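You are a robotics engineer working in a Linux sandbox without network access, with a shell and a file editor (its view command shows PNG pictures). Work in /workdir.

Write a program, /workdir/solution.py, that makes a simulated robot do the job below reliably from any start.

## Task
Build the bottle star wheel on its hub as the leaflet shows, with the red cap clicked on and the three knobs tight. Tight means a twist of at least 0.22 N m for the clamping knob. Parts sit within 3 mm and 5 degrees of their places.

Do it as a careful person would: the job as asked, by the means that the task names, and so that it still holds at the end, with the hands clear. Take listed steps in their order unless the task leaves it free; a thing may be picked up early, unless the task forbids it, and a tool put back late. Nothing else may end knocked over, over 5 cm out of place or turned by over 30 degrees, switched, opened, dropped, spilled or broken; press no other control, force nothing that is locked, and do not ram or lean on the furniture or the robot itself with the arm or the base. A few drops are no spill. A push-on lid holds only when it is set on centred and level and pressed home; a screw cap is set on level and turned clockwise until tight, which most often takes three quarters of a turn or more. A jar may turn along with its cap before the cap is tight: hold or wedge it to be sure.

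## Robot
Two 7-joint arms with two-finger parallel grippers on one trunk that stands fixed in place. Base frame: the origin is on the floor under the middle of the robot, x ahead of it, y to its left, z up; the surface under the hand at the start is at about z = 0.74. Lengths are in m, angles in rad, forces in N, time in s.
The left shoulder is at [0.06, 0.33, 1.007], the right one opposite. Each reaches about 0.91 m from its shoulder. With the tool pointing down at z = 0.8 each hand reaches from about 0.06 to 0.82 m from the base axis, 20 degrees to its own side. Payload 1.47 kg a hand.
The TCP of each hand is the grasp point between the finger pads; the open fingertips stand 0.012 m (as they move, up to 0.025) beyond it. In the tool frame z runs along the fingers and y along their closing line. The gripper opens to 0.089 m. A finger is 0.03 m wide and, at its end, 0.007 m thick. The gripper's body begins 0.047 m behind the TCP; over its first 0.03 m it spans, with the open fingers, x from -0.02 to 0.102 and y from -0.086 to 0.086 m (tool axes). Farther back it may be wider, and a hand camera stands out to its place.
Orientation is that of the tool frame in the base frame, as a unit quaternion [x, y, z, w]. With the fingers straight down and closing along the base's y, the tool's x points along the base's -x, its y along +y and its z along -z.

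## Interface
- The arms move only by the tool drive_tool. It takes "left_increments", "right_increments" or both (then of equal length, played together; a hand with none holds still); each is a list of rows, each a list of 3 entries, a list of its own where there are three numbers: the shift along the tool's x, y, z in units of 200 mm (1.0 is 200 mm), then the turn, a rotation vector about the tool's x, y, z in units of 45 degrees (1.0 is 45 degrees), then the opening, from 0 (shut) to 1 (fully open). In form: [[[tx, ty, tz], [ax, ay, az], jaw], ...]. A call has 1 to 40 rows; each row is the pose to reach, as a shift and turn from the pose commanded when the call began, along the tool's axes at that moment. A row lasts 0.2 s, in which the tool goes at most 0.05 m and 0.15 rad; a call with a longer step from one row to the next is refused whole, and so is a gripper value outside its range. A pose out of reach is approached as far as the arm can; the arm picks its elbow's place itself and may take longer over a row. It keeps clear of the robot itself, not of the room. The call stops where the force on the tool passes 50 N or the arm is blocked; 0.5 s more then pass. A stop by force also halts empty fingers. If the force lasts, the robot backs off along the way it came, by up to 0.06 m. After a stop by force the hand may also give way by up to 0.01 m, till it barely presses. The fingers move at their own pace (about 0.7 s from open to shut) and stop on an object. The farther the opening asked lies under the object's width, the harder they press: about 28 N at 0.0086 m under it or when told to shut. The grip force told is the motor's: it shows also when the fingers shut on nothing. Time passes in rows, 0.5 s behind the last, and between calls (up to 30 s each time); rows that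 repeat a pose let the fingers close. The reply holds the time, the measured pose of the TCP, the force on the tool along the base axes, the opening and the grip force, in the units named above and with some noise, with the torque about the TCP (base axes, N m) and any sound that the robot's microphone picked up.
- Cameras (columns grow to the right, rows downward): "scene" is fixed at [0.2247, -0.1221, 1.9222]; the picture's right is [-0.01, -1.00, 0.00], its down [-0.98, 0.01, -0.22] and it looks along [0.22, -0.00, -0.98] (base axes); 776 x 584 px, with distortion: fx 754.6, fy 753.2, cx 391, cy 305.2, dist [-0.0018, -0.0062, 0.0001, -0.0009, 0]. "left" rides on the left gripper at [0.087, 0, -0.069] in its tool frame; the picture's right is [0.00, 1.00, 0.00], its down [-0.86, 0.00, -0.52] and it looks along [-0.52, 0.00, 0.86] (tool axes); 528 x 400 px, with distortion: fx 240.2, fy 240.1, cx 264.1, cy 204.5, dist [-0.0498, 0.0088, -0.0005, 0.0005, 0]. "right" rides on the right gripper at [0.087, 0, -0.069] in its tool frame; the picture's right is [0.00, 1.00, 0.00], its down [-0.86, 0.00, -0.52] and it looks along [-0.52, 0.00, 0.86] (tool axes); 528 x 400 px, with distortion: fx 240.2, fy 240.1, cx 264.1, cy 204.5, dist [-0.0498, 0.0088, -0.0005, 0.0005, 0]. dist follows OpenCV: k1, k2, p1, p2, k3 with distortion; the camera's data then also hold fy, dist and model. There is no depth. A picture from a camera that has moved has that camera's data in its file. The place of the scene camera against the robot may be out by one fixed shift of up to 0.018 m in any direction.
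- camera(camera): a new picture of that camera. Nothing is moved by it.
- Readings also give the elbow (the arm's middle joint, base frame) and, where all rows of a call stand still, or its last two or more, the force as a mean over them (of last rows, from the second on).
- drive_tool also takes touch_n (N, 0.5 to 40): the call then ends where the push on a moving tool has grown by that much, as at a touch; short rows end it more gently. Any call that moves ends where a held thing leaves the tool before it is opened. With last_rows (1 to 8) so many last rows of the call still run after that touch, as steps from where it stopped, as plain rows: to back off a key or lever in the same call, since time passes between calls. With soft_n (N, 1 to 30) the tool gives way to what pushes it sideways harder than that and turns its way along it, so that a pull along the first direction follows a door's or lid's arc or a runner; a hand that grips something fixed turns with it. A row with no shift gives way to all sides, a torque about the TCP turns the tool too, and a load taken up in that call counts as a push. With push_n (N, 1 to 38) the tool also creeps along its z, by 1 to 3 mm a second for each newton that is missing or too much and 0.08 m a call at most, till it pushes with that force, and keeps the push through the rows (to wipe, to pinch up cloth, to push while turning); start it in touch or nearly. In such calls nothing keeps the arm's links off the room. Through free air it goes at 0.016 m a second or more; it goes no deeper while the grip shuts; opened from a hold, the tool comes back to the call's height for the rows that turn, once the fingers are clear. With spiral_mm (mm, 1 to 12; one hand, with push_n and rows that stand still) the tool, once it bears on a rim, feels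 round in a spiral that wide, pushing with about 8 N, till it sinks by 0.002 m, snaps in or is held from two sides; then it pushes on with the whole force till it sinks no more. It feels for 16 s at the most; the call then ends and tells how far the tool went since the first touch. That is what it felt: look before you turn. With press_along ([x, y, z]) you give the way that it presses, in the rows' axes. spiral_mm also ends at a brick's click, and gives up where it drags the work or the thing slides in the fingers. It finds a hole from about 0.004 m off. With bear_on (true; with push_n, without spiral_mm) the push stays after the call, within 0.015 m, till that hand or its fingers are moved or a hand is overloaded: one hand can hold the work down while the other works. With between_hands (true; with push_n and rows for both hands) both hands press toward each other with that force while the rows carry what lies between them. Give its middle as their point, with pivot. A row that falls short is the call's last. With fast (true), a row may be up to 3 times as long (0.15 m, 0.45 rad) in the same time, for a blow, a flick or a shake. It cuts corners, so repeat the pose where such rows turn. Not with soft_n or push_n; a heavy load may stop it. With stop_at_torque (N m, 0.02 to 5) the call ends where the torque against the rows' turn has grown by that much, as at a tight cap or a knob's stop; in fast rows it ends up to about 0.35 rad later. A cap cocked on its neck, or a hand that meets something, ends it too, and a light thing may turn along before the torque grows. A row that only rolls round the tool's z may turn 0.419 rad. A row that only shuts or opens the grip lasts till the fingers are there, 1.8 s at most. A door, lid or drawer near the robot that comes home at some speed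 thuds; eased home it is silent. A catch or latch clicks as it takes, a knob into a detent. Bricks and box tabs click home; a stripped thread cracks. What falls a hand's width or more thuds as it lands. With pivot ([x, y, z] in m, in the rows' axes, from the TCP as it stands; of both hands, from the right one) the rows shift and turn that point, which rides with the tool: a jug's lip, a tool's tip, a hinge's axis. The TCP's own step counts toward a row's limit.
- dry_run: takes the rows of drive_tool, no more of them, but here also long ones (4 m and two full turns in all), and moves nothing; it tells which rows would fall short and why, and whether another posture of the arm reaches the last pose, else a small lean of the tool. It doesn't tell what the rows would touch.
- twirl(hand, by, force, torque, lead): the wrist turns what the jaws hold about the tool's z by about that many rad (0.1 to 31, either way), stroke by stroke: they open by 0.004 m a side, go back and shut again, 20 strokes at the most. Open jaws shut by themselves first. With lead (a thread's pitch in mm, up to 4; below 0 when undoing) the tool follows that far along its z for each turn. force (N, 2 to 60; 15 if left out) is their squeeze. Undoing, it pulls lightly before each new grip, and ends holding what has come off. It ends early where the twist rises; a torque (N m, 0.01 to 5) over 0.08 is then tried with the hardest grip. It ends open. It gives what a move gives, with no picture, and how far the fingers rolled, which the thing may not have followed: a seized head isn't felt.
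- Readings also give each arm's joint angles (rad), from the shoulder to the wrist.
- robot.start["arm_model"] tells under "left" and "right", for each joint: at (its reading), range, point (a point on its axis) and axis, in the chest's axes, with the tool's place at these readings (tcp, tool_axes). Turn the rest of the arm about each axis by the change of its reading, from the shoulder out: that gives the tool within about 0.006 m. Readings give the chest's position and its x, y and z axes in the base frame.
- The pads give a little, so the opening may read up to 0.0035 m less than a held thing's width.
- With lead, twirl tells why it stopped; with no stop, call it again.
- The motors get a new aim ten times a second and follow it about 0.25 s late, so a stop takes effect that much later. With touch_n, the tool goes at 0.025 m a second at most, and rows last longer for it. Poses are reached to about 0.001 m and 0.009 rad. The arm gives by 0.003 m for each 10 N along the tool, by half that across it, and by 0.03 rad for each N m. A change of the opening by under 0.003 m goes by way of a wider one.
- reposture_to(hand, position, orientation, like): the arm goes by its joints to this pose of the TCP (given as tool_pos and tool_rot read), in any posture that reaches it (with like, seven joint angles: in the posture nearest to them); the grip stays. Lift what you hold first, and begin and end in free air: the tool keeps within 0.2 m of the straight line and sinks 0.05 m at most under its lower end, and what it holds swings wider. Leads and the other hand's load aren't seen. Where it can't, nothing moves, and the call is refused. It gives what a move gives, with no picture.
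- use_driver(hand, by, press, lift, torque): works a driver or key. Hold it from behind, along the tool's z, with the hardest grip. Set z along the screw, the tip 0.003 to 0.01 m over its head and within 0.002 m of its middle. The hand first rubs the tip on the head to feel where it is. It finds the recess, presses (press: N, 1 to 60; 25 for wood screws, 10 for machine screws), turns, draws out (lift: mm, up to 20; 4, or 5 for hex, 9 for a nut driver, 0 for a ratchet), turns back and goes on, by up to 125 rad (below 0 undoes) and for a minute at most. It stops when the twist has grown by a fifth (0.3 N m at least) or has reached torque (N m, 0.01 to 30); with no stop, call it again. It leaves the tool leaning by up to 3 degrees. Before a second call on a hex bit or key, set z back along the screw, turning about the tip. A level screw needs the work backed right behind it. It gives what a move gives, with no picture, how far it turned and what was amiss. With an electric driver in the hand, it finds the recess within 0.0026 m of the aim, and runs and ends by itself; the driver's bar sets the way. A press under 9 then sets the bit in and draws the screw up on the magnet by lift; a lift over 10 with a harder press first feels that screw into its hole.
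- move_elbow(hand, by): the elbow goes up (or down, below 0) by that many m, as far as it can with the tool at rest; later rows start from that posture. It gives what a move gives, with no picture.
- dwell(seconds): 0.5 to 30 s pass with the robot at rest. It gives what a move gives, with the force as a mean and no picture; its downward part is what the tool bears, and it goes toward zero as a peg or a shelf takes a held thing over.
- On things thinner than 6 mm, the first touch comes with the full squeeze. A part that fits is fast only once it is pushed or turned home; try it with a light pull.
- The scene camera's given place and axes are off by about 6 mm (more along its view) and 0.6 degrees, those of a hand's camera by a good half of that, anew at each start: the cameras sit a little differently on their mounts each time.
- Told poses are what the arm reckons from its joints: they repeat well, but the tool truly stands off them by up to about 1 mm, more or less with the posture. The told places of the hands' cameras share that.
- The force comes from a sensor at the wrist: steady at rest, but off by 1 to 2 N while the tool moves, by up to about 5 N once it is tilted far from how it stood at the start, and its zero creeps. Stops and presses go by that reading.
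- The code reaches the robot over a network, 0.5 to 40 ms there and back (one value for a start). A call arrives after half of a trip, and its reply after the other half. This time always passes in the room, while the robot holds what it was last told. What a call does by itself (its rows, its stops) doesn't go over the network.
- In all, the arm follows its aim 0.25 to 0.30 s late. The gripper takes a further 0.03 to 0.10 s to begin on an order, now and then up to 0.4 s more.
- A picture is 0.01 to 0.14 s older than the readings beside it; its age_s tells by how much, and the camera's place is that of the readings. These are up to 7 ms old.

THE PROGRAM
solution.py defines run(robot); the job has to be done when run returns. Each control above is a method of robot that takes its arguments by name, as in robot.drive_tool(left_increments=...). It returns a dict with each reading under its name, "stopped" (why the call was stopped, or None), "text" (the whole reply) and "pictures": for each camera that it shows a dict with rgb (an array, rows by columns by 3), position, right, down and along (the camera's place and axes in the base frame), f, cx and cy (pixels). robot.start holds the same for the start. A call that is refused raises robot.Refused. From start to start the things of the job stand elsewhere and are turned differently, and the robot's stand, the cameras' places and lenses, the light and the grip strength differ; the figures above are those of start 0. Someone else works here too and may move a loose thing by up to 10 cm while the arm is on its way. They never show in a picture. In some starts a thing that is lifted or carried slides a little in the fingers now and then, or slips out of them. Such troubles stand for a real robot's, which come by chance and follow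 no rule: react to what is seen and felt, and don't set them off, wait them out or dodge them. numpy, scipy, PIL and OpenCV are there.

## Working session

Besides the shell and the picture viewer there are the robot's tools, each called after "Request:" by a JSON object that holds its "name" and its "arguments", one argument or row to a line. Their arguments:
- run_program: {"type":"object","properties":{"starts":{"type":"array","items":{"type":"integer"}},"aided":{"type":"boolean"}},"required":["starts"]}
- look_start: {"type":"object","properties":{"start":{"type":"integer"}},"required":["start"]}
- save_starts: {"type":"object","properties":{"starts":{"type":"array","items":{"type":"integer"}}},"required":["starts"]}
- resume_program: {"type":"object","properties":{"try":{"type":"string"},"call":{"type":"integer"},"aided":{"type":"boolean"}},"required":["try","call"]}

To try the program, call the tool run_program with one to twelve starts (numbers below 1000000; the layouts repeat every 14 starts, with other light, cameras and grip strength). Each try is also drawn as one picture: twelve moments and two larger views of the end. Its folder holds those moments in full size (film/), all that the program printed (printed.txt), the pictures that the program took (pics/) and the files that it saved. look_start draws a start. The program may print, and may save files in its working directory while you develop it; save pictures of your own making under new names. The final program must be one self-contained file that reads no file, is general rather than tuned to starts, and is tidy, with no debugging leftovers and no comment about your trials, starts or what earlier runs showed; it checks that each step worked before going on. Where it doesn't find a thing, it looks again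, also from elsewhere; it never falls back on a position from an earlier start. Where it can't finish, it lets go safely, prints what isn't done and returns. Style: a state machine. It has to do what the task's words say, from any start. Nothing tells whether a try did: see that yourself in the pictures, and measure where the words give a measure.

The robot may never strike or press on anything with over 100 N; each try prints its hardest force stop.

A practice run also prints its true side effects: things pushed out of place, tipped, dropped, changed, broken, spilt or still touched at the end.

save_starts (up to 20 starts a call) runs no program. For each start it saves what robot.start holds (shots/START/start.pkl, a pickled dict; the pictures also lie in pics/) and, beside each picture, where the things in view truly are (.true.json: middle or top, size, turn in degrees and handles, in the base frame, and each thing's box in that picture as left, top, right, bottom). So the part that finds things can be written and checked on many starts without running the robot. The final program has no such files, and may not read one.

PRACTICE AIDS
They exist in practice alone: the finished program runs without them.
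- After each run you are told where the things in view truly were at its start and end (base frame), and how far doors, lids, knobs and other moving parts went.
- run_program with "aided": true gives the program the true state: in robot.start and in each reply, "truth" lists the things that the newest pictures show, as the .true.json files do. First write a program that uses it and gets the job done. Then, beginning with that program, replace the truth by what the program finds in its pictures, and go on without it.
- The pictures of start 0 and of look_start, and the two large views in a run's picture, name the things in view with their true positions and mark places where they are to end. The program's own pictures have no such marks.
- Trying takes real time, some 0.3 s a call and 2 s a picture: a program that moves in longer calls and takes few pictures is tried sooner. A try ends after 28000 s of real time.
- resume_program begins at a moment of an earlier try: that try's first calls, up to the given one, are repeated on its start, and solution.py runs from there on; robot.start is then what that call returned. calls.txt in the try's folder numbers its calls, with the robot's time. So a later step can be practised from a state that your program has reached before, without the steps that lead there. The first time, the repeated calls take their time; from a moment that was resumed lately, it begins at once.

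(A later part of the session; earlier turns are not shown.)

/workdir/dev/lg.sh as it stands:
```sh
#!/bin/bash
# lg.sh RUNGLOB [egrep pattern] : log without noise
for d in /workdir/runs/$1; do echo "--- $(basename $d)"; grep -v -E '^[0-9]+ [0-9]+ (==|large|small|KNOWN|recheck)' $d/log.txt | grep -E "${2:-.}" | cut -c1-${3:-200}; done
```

```bash
cd /workdir
dev/lg.sh '021_start56' 'PLAN|TROUBLE|NOT ARR|MISS|reposture|carry|blocked' 250 | grep -v -E 'PLAN.*(spacer|pad).*seat' | head -50
```

```text
--- 021_start56
0 0 reposture right [ 1.51 -0.69 -0.84 1.86 -0.5 1.76 -2.44] [-0.8 -0.49 -0. 2.18 -0. 1.45 -1.59]
3 6 reposture left [ 0.92 -0.36 -0.27 2.01 -0.1 1.48 -2.46] [-0.82 -0.04 0.01 1.89 0.31 0.95 -0.77]
64 80 reposture right [ 0.11 0.43 -0.55 1.87 0.27 0.93 0.66] [-0.26 -0.66 0. 2.61 -0.19 0.46 0.26]
68 87 reposture right [-1.1 0.22 0.9 2.7 0.53 -0.5 -0.46] [-0.41 -0.21 0.01 2. 0.21 1.19 -0.92]
104 159 reposture left [ 0.5 1.05 0.67 0.73 -0.42 1.56 -2.04] [ 0.41 -0.41 0. 2.1 0.1 1.6 -2.57]
105 191    MISS [ -0.69 1.55 -24.52 -7.98 -4.56 -2.6 ] [ 0.62 1.1 0.56 0.44 -0.34 1.74 -2.1 ] clock: 190.7|left_tool_pos: [0.5305, -0.1491, 0.9506]|left_tool_rot: [-0.086, 0.993, -0.012, -0.085]|left_contact_force: [0.1, 0.3, 0.5]|left_wrist_torque: 
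110 202 reposture left [ 0.23 -0.43 0.4 2.85 0.4 0.56 -0.59] [ 0.63 -0.51 -0. 2.2 -0.17 1.51 1.86]
118 226 reposture left [ 0.97 0.95 0.51 1.09 -0.55 1.06 0.63] [ 0.76 -0.63 -0. 2.33 -0.22 1.29 -2.16]
122 235 reposture left [ 1.27 1.13 0.28 0.69 -0.53 1.37 -1.45] [-0.8 -0.49 0. 2.18 0. 1.45 -1.59]
123 237    MISS [ 0.34 1.48 -79.34 -0.24 -1.6 2.42] [ 1.33 1.21 0.26 0.38 -0.51 1.57 -1.54] clock: 237.4|left_tool_pos: [0.2598, -0.3579, 0.8969]|left_tool_rot: [-0.088, 0.987, 0.011, 0.131]|left_contact_force: [0.1, 0.0, 0.2]|left_wrist_torque: [0.0
137 267 PLAN right spacer [ 412. -120.9 738.9 2.9 0. ] -> [462. 4. 740. 2.9 0. ] table w 20 droop 0 tool [ 412. -120.9 773.9 -30. 180. ] tilt 0.0141
154 293 PLAN right star plate [574.9 119.8 757.6 -52. 0. ] -> [ 529.7 -150.1 778.2 -60. 0. ] seat w 28 droop 55 tool [643.2 32.4 780.4 128. 180. ] tilt 0.00621
164 315 NOT ARRIVED stopped in row 15 (right hand): the force on the tool passed its limit at 51 N (the readings are from after the stop); the commanded pose is now the measured one [ 543.1 -173.6 1016. 119.9 125. ] [ 550. -183.5 1081.3 116.2 123.7] 
164 315 TROUBLE the right arm did not arrive: stopped in row 15 (right hand): the force on the tool passed its limit at 51 N (the readings are from after the stop); the commanded pose is now the measured one 
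166 320    MISS [-2.73 1.38 -3.09 -1.01 8.04 1.14] [ 0.82 0.99 0.14 0.79 -1.03 1.67 -1.26] clock: 320.0|left_tool_pos: [0.2694, 0.66, 1.0807]|left_tool_rot: [0.924, -0.383, -0.002, -0.001]|left_contact_force: [-0.1, 0.1, 0.2]|left_wrist_torque: [-0.0
176 337 reposture right [ 0.64 0.8 -0.1 0.88 0.1 1.46 1.77] [-0.8 -0.49 -0. 2.18 -0. 1.45 -1.59]
178 343     TEXT reposture_to ['stops so far: 1, the hardest at 51 N'] ['stops so far']
201 366 reposture left [-0.38 -0.48 -0.53 2.58 0.22 1.06 -1.84] [-1.04 -0.34 0.01 2.09 0.41 1.54 -1.95]
203 369     TEXT reposture_to ['stops so far: 1, the hardest at 51 N'] ['stops so far']
236 403 reposture right [-0.67 0.52 -0.74 1.59 0.67 1.5 -2.42] [-1.23 -0.12 0.02 1.94 0.44 1.2 -1.35]
238 406     TEXT reposture_to ['stops so far: 1, the hardest at 51 N'] ['stops so far']
240 408 reposture right [-1.27 0.43 -0.06 1.64 0.53 1.02 -1.59] [ 0.81 0.01 0. 1.7 0.15 1.53 -2.16]
242 442     TEXT reposture_to ['stops so far: 1, the hardest at 51 N'] ['stops so far']
250 460 reposture right [-0.49 0.51 0.54 2.03 0.59 0.21 -1.23] [-0.13 -0.63 -0. 2.25 0.08 1.68 -2.67]
252 466     TEXT reposture_to ['stops so far: 1, the hardest at 51 N'] ['stops so far']
256 474 reposture right [-0.43 -0.92 0.29 2.99 0.44 0.98 -1.08] [ 0.09 -0.82 0. 2.4 -0.17 1.53 1.37]
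258 478     TEXT reposture_to ['stops so far: 1, the hardest at 51 N'] ['stops so far']
276 513 reposture right [-0.47 0.64 0.76 1.84 -0.33 0.53 -0.5 ] [ 0.22 0.4 0. 1.18 0.11 1.7 -2.42]
278 518     TEXT reposture_to ['stops so far: 1, the hardest at 51 N'] ['stops so far']
280 521 PLAN right knob [ 704.4 -152.2 754.8 -85.4 90. ] -> [ 643.9 -300.4 754.7 -85.4 90. ] table w 15.6 droop 0 tool [ 692.2 -153.2 771.9 4.6 150. ] tilt 30
289 538 TROUBLE the knob does not show in the fingers 
303 560 PLAN right knob [ 697. -154.1 756.3 -88.8 90. ] -> [ 613.6 -284.9 755. 31.2 90. ] table w 33 droop 0 tool [ 659.8 -154.8 771.6 1.2 165. ] tilt 15
319 590 reposture right [ 0.09 0.65 -0.19 1.6 0.39 1.09 -2.38] [ 0.07 0. -0. 1.72 -0.01 1.38 -2.9 ]
321 593     TEXT reposture_to ['stops so far: 1, the hardest at 51 N'] ['stops so far']
327 606 PLAN right star plate [ 647.5 -26.3 746.2 -170.8 3.4] -> [ 529.7 -150.1 783.2 -180. 0. ] seat w 28 droop 0 tool [538.9 -43.3 769.7 9.2 176.6] tilt -2.99
356 664 NOT ARRIVED there is no way there [ 572. -150.2 902.9 -174.1 179.3] [419.5 -42.3 813.2 177.4 179.4] [ 1.07 0.23 -0.39 2.26 0.12 0.67 -2.51]
356 664 TROUBLE the right arm did not arrive: there is no way there 
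421 759 PLAN right star plate [ 562.7 -515.2 753. 33.1 6.7] -> [ 529.7 -150.1 818. 60. 0. ] seat w 28 droop 55 tool [ 655.4 -457.3 782.9 -146.9 173.3] tilt -3.77
421 759 reposture right [ 0.76 0.15 -0.45 2.18 0.08 0.83 -1.21] [-0.15 0.07 0. 1.64 0.12 1.45 2.4 ]
423 766     TEXT reposture_to ['stops so far: 1, the hardest at 51 N'] ['stops so far']
446 805 reposture right [ 0.05 0.56 0.55 1.62 -0.33 1.05 2.79] [ 0.77 -0.14 -0. 1.87 -0. 1.41 -1.87]
448 813     TEXT reposture_to ['stops so far: 1, the hardest at 51 N'] ['stops so far']
483 865 reposture left [-0.85 -0.3 -0.13 2.02 -0.04 1.42 -1.76] [ 0.06 -0.29 0. 2.01 -0. 1.42 2.32]
485 871     TEXT reposture_to ['stops so far: 1, the hardest at 51 N'] ['stops so far']
527 930 PLAN left pad [338.1 104.6 748.8 -9.8 62.1] -> [444. 22. 740. -44.7 0. ] table w 20.3 droop 0 tool [331.1 128.1 781.4 75.3 156.4] tilt -14.8
544 956 reposture left [-1.13 -0.83 2.04 2.06 -0.09 0.86 1.83] [-0.8 -0.49 0. 2.18 0. 1.45 -1.59]
546 963     TEXT reposture_to ['stops so far: 1, the hardest at 51 N'] ['stops so far']
568 992 TROUBLE there is no way to fit a pad 
581 1009 reposture left [-0.38 -0.2 0.76 2.48 0.12 0.39 0.13] [ 0.59 -0.32 -0.01 2.19 -0.22 0.88 0.51]
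```

```bash
cd /workdir; ls runs | tail -30; cat dev/lg.sh; wc -l dev/src/*
```

```text
016_start19
017_start15
017_start16
017_start18
017_start19
017_start20
018_start16
019_start28
019_start31
019_start35
019_start36
019_start37
019_start38
019_start39
019_start40
019_start41
020_start42
020_start45
020_start47
020_start49
020_start50
020_start52
020_start54
021_start44
021_start51
021_start53
021_start55
021_start56
021_start63
021_start68
#!/bin/bash
# lg.sh RUNGLOB [egrep pattern] : log without noise
for d in /workdir/runs/$1; do echo "--- $(basename $d)"; grep -v -E '^[0-9]+ [0-9]+ (==|large|small|KNOWN|recheck)' $d/log.txt | grep -E "${2:-.}" | cut -c1-${3:-200}; done
    93 dev/src/00_head.py
   206 dev/src/10_shapes.py
   289 dev/src/20_vision.py
   359 dev/src/25_finder.py
   176 dev/src/30_arm.py
   425 dev/src/40_plan.py
   253 dev/src/45_bench.py
   416 dev/src/50_build.py
  2217 total
```

```bash
cd /workdir; cat dev/src/00_head.py dev/src/10_shapes.py dev/src/30_arm.py
```

```text
"""Builds the bottle star wheel on its hub, in the order of the leaflet.

Every part is a stack of prisms.  The hand cameras fit these models to the edges in
their pictures; a planner picks grips that are clear of everything seen; a state
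machine fetches each part, stands it upright if need be, fits it and checks it.
"""
from collections import Counter
from contextlib import suppress
from functools import cached_property, lru_cache
from itertools import chain, islice, product

import cv2
import numpy as np
from scipy import ndimage
from scipy.spatial.transform import Rotation

MM = 0.001
DEG = np.pi / 180
UP = np.array([0.0, 0.0, 1.0])
HANDS = ("left", "right")


class Trouble(Exception):
    """A step did not go as planned; the state machine looks again and retries."""


# ---------------------------------------------------------------- poses (4 x 4)

def frame(position=(0, 0, 0), axes=None):
    pose = np.eye(4)
    pose[:3, 3] = position
    if axes is not None:
        pose[:3, :3] = axes
    return pose


def turned(vector):
    return cv2.Rodrigues(np.asarray(vector, float))[0]


def turn_of(axes):
    return Rotation.from_matrix(axes).as_rotvec()


def about(axis, angle):
    return frame(axes=turned(np.eye(3)["xyz".index(axis)] * angle))


def inverse(pose):
    return frame(-pose[:3, :3].T @ pose[:3, 3], pose[:3, :3].T)


def apply(pose, points):
    return np.asarray(points) @ pose[:3, :3].T + pose[:3, 3]


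def shifted(pose, shift):
    return frame(pose[:3, 3] + shift, pose[:3, :3])


def nudged(pose, twist):
    """The pose shifted by twist[:3] and turned about its own origin by twist[3:]."""
    return frame(pose[:3, 3] + twist[:3], turned(twist[3:]) @ pose[:3, :3])


def twist_to(pose, goal):
    return np.r_[goal[:3, 3] - pose[:3, 3], turn_of(goal[:3, :3] @ pose[:3, :3].T)]


def unit(vectors):
    vectors = np.asarray(vectors, float)
    return vectors / np.maximum(np.linalg.norm(vectors, axis=-1, keepdims=True), 1e-12)


def heading(pose):
    return np.arctan2(pose[1, 0], pose[0, 0])


def lean(pose):
    return np.arccos(np.clip(pose[2, 2], -1, 1))


def wrapped(angle, period=2 * np.pi):
    return (angle + period / 2) % period - period / 2


def upright(position, yaw=0.0):
    return frame(position) @ about("z", yaw)


def tool_down(position, yaw=0.0, tilt=0.0):
    """A tool pose; at yaw 0 the camera is on the robot's side, and a tilt raises it."""
    return upright(position, yaw) @ about("y", np.pi + tilt)


# ---------------------------------------------------------------- shapes

def circle(radius, centre=(0, 0), sides=32):
    angles = np.arange(sides) * 2 * np.pi / sides
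    return np.c_[np.cos(angles), np.sin(angles)] * radius + centre


def oblong(x0, x1, y0, y1):
    return np.array([(x0, y0), (x1, y0), (x1, y1), (x0, y1)], float)


def spun(points, angle):
    return np.asarray(points, float) @ about("z", angle)[:2, :2].T


class Prism:
    """An outline with holes, drawn counter-clockwise in mm and raised from z0 to z1."""

    def __init__(self, z0, z1, outline, holes=()):
        self.z0, self.z1 = z0 * MM, z1 * MM
        self.loops = [np.asarray(outline) * MM] + [np.asarray(h)[::-1] * MM for h in holes]
        low, high = self.loops[0].min(0), self.loops[0].max(0)
        self.centre = (low + high) / 2
        self.radius = np.linalg.norm(self.loops[0] - self.centre, axis=1).max()
        self.cell = max(0.2 * MM, (high - low).max() / 600)
        self.corner = low - 3 * MM
        size = np.ceil((high + 3 * MM - self.corner) / self.cell).astype(int)
        inside = np.zeros(size[::-1], np.uint8)
        cv2.fillPoly(inside, [np.round((l - self.corner) / self.cell * 16).astype(np.int32)
                              for l in self.loops], 1, shift=4)
        self.field = self.cell * (ndimage.distance_transform_edt(1 - inside)
                                  - ndimage.distance_transform_edt(inside) + inside)

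    def flat_distance(self, xy):
        """Signed distance from the outline, below zero inside the material."""
        cells = (xy - self.corner) / self.cell
        held = np.clip(cells, 0, np.array(self.field.shape[::-1]) - 1)
        index = np.rint(held).astype(int)
        return (self.field[index[..., 1], index[..., 0]]
                + np.linalg.norm(cells - held, axis=-1) * self.cell)

    def distance(self, points):
        flat = self.flat_distance(points[..., :2])
        high = np.maximum(self.z0 - points[..., 2], points[..., 2] - self.z1)
        return (np.hypot(np.maximum(flat, 0), np.maximum(high, 0))
                + np.minimum(np.maximum(flat, high), 0))

    def hides(self, points, eye):
        """Which of the points this prism hides from the eye."""
        ray = eye - points
        with np.errstate(divide="ignore", invalid="ignore"):
            ends = (np.array([self.z0 + 0.2 * MM, self.z1 - 0.2 * MM]) - points[:, 2:]) / ray[:, 2:]
            length = np.maximum(np.linalg.norm(ray[:, :2], axis=1), 1e-9)
            nearest = ((self.centre - points[:, :2]) * ray[:, :2]).sum(1) / length ** 2
            miss = np.linalg.norm(points[:, :2] + nearest[:, None] * ray[:, :2] - self.centre, axis=1)
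            half = np.sqrt(self.radius ** 2 - miss ** 2) / length
            enter = np.maximum(np.maximum(ends.min(1), nearest - half), 0)
            leave = np.minimum(np.minimum(ends.max(1), nearest + half), 1)
        hidden = enter < leave
        if hidden.any():
            along = np.linspace(enter[hidden], leave[hidden], 12, axis=1)[..., None]
            path = points[hidden, None, :2] + along * ray[hidden, None, :2]
            hidden[hidden] = self.flat_distance(path).min(1) < -0.3 * MM - self.cell / 2
        return hidden

    def walls(self, spacing):
        """Points along the outlines, with the direction and the outward normal there."""
        points, tangents = [], []
        for loop in self.loops:
            sides = np.roll(loop, -1, 0) - loop
            run = np.r_[0, np.cumsum(np.linalg.norm(sides, axis=1))]
            count = max(8, int(run[-1] / spacing))
            at = (np.arange(count) + 0.5) * run[-1] / count
            side = np.searchsorted(run, at) - 1
            tangents.append(unit(sides)[side])
            points.append(loop[side] + tangents[-1] * (at - run[side])[:, None])
        tangents = np.vstack(tangents)
        return np.vstack(points), tangents, np.c_[tangents[:, 1], -tangents[:, 0]]

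    def edges(self, spacing):
        """Rows of: point, direction, the normals of the two faces, and whether it is a crease."""
        points, tangents, normals = self.walls(spacing)
        one = np.ones(len(points))
        rows = [np.c_[points, z * one, tangents, 0 * one, 0 * points, facing * one, normals, 0 * one, one]
                for z, facing in ((self.z0, -1), (self.z1, 1))]
        count = int((self.z1 - self.z0) / spacing)
        heights = self.z0 + (np.arange(count) + 0.5) * (self.z1 - self.z0) / max(count, 1)
        for loop in self.loops:
            after = unit(np.roll(loop, -1, 0) - loop)[:, ::-1] * [1, -1]
            before = np.roll(after, 1, 0)
            crease = (after * before).sum(1) < 0.75
            one = np.ones(len(loop))
            rows += [np.c_[loop, z * one, 0 * loop, one, before, 0 * one, after, 0 * one, crease]
                     for z in heights]
        return np.vstack(rows)

    def skin(self, spacing):
        rim = self.walls(spacing)[0]
        heights = np.linspace(self.z0, self.z1, int((self.z1 - self.z0) / spacing) + 2)
        low, high = self.loops[0].min(0), self.loops[0].max(0)
        grid = np.mgrid[low[0]:high[0]:spacing, low[1]:high[1]:spacing].reshape(2, -1).T
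        face = grid[self.flat_distance(grid) < 0]
        return np.vstack([np.c_[rim, np.full(len(rim), z)] for z in heights]
                         + [np.c_[face, np.full(len(face), z)] for z in (self.z0, self.z1)])


class Shape:
    """A rigid thing made of prisms; fold is its symmetry about z, 0 for a round thing."""

    def __init__(self, name, prisms, spacing, fold, colour=None):
        self.name, self.prisms, self.fold, self.colour = name, prisms, fold, colour
        edges = []
        for prism in prisms:
            rows = prism.edges(spacing * MM)
            beside = rows[:, :3] + 0.4 * MM * (rows[:, 6:9] + rows[:, 9:12])
            flush = rows[:, :3] + 0.5 * MM * (rows[:, 6:9] - rows[:, 9:12])
            buried = np.zeros(len(rows), bool)
            for other in (p for p in prisms if p is not prism):
                step = other.distance(rows[:, :3] + 0.5 * MM * (rows[:, 6:9] + 2 * rows[:, 9:12]))
                buried |= (other.distance(flush) < 0) & (other.distance(beside) > 0) & (step < 1.2 * MM)
                buried |= other.distance(rows[:, :3] + 0.5 * MM * (rows[:, 9:12] - rows[:, 6:9])) < 0
            edges.append(rows[~buried])
        self.edges = np.vstack(edges)
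        self.dense = np.vstack([p.skin(0.7 * MM) for p in prisms])
        self.skin = np.vstack([p.skin(2.5 * spacing * MM) for p in prisms])
        self.height = max(p.z1 for p in prisms)
        self.middle = np.array([0, 0, self.height / 2])
        self.radius = np.linalg.norm(self.dense[:, :2], axis=1).max()
        self.reach = np.linalg.norm(self.dense - self.middle, axis=1).max()

    def distance(self, points):
        return np.min([p.distance(points) for p in self.prisms], axis=0)

    def hides(self, points, eye):
        hidden = np.zeros(len(points), bool)
        for prism in self.prisms:
            hidden[~hidden] = prism.hides(points[~hidden], eye)
        return hidden

    def resting(self, axes, spot, floor):
        """The pose with these axes that has its middle over the spot and touches the floor."""
        position = np.r_[spot[:2], 0] - axes @ self.middle
        position[2] = floor - (self.skin @ axes[2]).min() + self.prisms[0].z0 * max(axes[2, 2], 0)
        return frame(position, axes)


def plate_outline():
    angles = np.linspace(0.39, 1.205, 10)
    pocket = np.c_[117.76 - 45.23 * np.cos(angles), 45.23 * np.sin(angles)]
    half = np.vstack([[(58.9, 8.27), (65.7, 8.27), (65.7, 4.12), (72, 4.12), (72, 14.2)], pocket])
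    sector = np.vstack([(half * [1, -1])[::-1], half, spun([(109.9, 0)], 30 * DEG)])
    return np.vstack([spun(sector, (30 + 60 * k) * DEG) for k in range(6)])


def knob_outline():
    angles = np.arange(48) * 2 * np.pi / 48
    return circle(1, sides=48) * (15.1 + 1.3 * np.cos(6 * angles))[:, None]


STUDS = circle(42, sides=3)
STUD_HOLES = [circle(3.9, centre, 16) for centre in circle(42, sides=6)]
PAD_HALF = np.array([(9.8, 12.7), (2.3, 12.7), (2.3, 3.6), (-4.6, 3.6), (-4.6, 7.9), (-10.5, 7.9)])

PEGS = [(0, y) for y in (251, 201, 151, 98, 45, -8, -68, -131, -194)]
POCKETS = [(x, y) for x in (-30, 30) for y in (-55, 0, 55)]

HUB = Shape("hub", [Prism(0, 9, oblong(-74.2, 74.2, -74.2, 74.2)), Prism(23, 34.5, circle(67.5, sides=64)),
                    Prism(34.5, 109.2, circle(11.8)), Prism(109.2, 118.5, circle(7.4))]
            + [Prism(34.5, 110, circle(3.7, centre, 16)) for centre in STUDS]
            + [Prism(9, 13, circle(5, centre, 12)) for centre in oblong(-62, 62, -62, 62)], 2.5, 1)
RAIL = Shape("rail", [Prism(0, 7.5, oblong(-24.7, 24.7, -269.5, 269.5))]
             + [Prism(7.5, 17, circle(2.4, centre, 12)) for centre in PEGS], 3, 1, "wood")
TRAY = Shape("tray", [Prism(0, 4, oblong(-55, 55, -80, 80))]
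             + [Prism(4, 18, oblong(-19, 19, -16.3, 16.3) + centre, [oblong(-15, 15, -12.3, 12.3) + centre])
                for centre in POCKETS], 3, 2, "wood")
RISER = Shape("riser", [Prism(0, 17, circle(54.6, sides=48))], 3, 0, "wood")
PLATE = Shape("star plate", [Prism(0.8, 12, plate_outline(), [circle(12.2)] + STUD_HOLES)], 2.5, 6, "orange")
SPACER = Shape("spacer", [Prism(0.5, 29.5, circle(9.8), [circle(4.3, sides=16)])], 1.2, 0)
PAD = Shape("pad", [Prism(2, 54, np.vstack([PAD_HALF, (PAD_HALF * [1, -1])[::-1]])),
                    Prism(54, 70, oblong(2.3, 9.8, -12.7, 12.7))], 1.5, 1, "green")
DISC = Shape("clamp disc", [Prism(0.3, 5.3, circle(67.6, sides=64), [circle(12.5)] + STUD_HOLES),
                            Prism(5.3, 19, circle(19.4), [circle(12.5)])], 2.5, 6, "blue")
CAP = Shape("red cap", [Prism(0.4, 11, circle(14.6), [circle(7.7)]), Prism(11, 15.6, circle(14.6))], 1.5, 0, "red")
WASHER = Shape("washer", [Prism(0, 2.6, circle(10.6), [circle(4.8, sides=16)])], 1.2, 0, "brass")
KNOB = Shape("knob", [Prism(0.3, 27.1, circle(7.7, sides=24), [circle(4.3, sides=16)]),
                      Prism(27.1, 40, knob_outline())], 1.2, 6)


class Thing:
    """A shape at a pose; a loose thing is a part that is not on the hub yet."""

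    def __init__(self, shape, pose, loose=False, merit=1.0):
        if shape in (PLATE, SPACER, WASHER) and pose[2, 2] < -0.2:
            pose = pose @ frame(2 * shape.middle) @ about("x", np.pi)
        self.shape, self.pose, self.loose, self.merit = shape, pose, loose, merit
        self.moves = 0

    @property
    def middle(self):
        return apply(self.pose, self.shape.middle)

    @property
    def skin(self):
        return apply(self.pose, self.shape.skin)


# ---------------------------------------------------------------- the arms

FULL_OPEN = 0.0889
LIMIT_MARGIN = 0.12


class Arm:
    """One arm: its kinematics, its latest readings and its moves."""

    def __init__(self, rig, hand):
        self.rig, self.hand = rig, hand
        start = rig.robot.start
        model = start["arm_model"][hand]
        chest = frame(start["chest position"], np.array(start["chest axes"]).T)
        self.zero = np.array(model["at"])
        self.limits = np.array(model["range"]) + [LIMIT_MARGIN, -LIMIT_MARGIN]
        self.pivots = apply(chest, model["point"])
        self.axes = unit(model["axis"]) @ chest[:3, :3].T
        axes = Rotation.from_matrix(np.array(model["tool_axes"]).T).as_matrix()
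        self.tool_at_zero = chest @ frame(model["tcp"], axes)
        self.shoulder = self.pivots[0]
        self.side = 1 if hand == "left" else -1
        self.jaw = 1.0
        self.offset = np.zeros(3)     # from where the arm reckons its tool to be to where it is
        self.aim = self.pose

    def reading(self, name):
        return np.array(self.rig.readings[f"{self.hand}_{name}"])

    @property
    def pose(self):
        return frame(self.reading("tool_pos") + self.offset, Rotation.from_quat(self.reading("tool_rot")).as_matrix())

    @property
    def joints(self):
        return self.reading("joint angles")

    @property
    def opening(self):
        return float(self.reading("opening"))

    def forward(self, joints):
        """The tool's pose, and a point on and the direction of each joint's axis."""
        turn, shift, pivots, axes = np.eye(3), np.zeros(3), [], []
        for pivot, axis, angle in zip(self.pivots, self.axes, joints - self.zero):
            pivots.append(turn @ pivot + shift)
            axes.append(turn @ axis)
            turn = turn @ turned(axis * angle)
            shift = pivots[-1] - turn @ pivot
        return frame(shift, turn) @ self.tool_at_zero, np.array(pivots), np.array(axes)

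    def _step(self, joints, goal, pull=0.0):
        """One damped least-squares step toward the goal; pull raises the elbow."""
        pose, pivots, axes = self.forward(joints)
        jacobian = np.vstack([np.cross(axes, pose[:3, 3] - pivots).T, 0.3 * axes.T])
        error = twist_to(pose, goal) * [1, 1, 1, 0.3, 0.3, 0.3]
        wish = np.zeros(7)
        wish[2] = -pull * joints[2]
        solved = np.linalg.solve(jacobian @ jacobian.T + 1e-4 * np.eye(6), error - jacobian @ wish)
        step = wish + jacobian.T @ solved
        return joints + step / max(1, np.abs(step).max() / 0.5), np.linalg.norm(error)

    def _allowed(self, joints):
        return bool(np.all((joints > self.limits[:, 0]) & (joints < self.limits[:, 1])) and joints[3] > 0.45)

    def posture(self, goal):
        """Joint angles that reach the goal with the elbow up, or None."""
        wrist = goal[:3, 3] - 0.247 * goal[:3, 2] - self.shoulder
        if np.linalg.norm(wrist) > 0.72:
            return None
        joints = np.array([np.arctan2(wrist[1], wrist[0]) * self.axes[0, 2], 0.2, 0, 1.8, 0, 1.4, 0])
        pose, _, axes = self.forward(joints)
        level = turned(np.cross(goal[:3, 2], pose[:3, 2])) @ goal[:3, 0]
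        joints[6] = np.arctan2(np.cross(pose[:3, 0], level) @ axes[6], pose[:3, 0] @ level)
        for count in range(40):
            joints, error = self._step(joints, goal, 0.7 if count < 20 else 0)
            if error < 2e-4 and (abs(joints[2]) < 0.1 or count >= 20):
                joints[6] = wrapped(joints[6])
                return joints if self._allowed(joints) else None
        return None

    def follow(self, joints, path):
        """The joint angles along a path of poses, or None if the arm cannot keep to it."""
        trail = []
        for goal in path:
            before = joints
            for _ in range(3):
                joints, error = self._step(joints, goal)
            if error > 0.003 or np.abs(joints - before).max() > 0.6 or not self._allowed(joints):
                return None
            trail.append(joints)
        return trail

    def _play(self, poses, **options):
        steps = [inverse(self.aim) @ pose for pose in poses]
        rows = [[(s[:3, 3] / 0.2).tolist(), (turn_of(s[:3, :3]) / (45 * DEG)).tolist(), self.jaw] for s in steps]
        return self.rig.call("drive_tool", **{f"{self.hand}_increments": rows}, **options)

    def drive(self, path, jaw=None, **options):
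        """Runs through the poses; gives the reason if the robot stopped or fell short on the way."""
        if jaw is not None:
            self.jaw = float(np.clip(jaw / FULL_OPEN, 0, 1))
        for first in range(0, len(path), 40):
            chunk = path[first:first + 40]
            stopped = self._play(chunk, **options)
            miss = twist_to(chunk[-1], self.pose)
            size = np.linalg.norm(miss[:3]) + 0.1 * np.linalg.norm(miss[3:])
            self.aim = self.pose if stopped or size > 0.005 else nudged(chunk[-1], 0.25 * miss)
            if size > 0.005 and not stopped: DEV.note("   MISS", miss * 1e3, self.joints, self.rig.readings["text"][:200].replace("\n", "|"))  #dev
            if stopped or size > 0.015:
                return stopped or "it fell short"
        return None

    def push(self, newtons, rows, **options):
        """Pushes along the tool with this force, and then eases off."""
        stopped = self._play([self.aim] * rows, push_n=newtons, **options)
        DEV.feel("   pushed", self, stopped)  #dev
        self._play([self.aim] * 3, push_n=1)
        self.aim = self.pose

    def slide(self, goal, step=0.02, turn=0.1, rest=0, **options):
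        return self.drive(line(self.aim, goal, step, turn) + [goal] * rest, **options)

    def settle(self, goal, within=0.3 * MM):
        """The joints move in small steps, so aim again until the tool stands where it should."""
        for _ in range(5):
            self.slide(goal, 0.01, 0.05, rest=1)
            miss = twist_to(self.pose, goal)
            if np.linalg.norm(miss[:2]) < within and np.linalg.norm(miss[3:]) < 0.007:
                break
            self.aim = nudged(self.aim, -0.3 * miss)

    def set_jaws(self, opening):
        self.drive([self.aim], jaw=opening)

    def look(self):
        return self.rig.look(self)


def line(start, goal, step, turn, spins=0):
    """Poses on the straight way to the goal, with so many extra full turns about the vertical."""
    change = Rotation.from_matrix(goal[:3, :3] @ start[:3, :3].T).as_quat()
    yaw = wrapped(2 * np.arctan2(change[2], change[3]))
    swing = turn_of(turned(-yaw * UP) @ goal[:3, :3] @ start[:3, :3].T)
    yaw += 2 * np.pi * spins
    shift = goal[:3, 3] - start[:3, 3]
    count = int(np.ceil(max(np.linalg.norm(shift) / step, np.hypot(yaw, np.linalg.norm(swing)) / turn, 1)))
    return [frame(start[:3, 3] + share * shift, turned(share * yaw * UP) @ turned(share * swing) @ start[:3, :3])
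            for share in np.arange(1, count + 1) / count]


class Rig:
    """The robot: its calls, its latest readings, its arms and their cameras."""

    def __init__(self, robot):
        self.robot = robot
        self.readings = robot.start
        self.mounts = {hand: CAMERA for hand in HANDS}
        self.arms = [Arm(self, hand) for hand in HANDS]
        self.heard = ""

    def call(self, control, **arguments):
        try:
            self.readings = getattr(self.robot, control)(**arguments)
        except self.robot.Refused as refusal:
            raise Trouble(f"{control} was refused: {refusal}") from None
        self.heard += str(self.readings.get("heard", ""))
        DEV.called(self, control)  #dev
        return self.readings["stopped"]

    def look(self, arm):
        picture = self.robot.camera(camera=arm.hand)["pictures"][arm.hand]
        DEV.called(self, "camera", arm)  #dev
        return View(picture, arm.hand, arm.opening, self.mounts, arm.offset)
```

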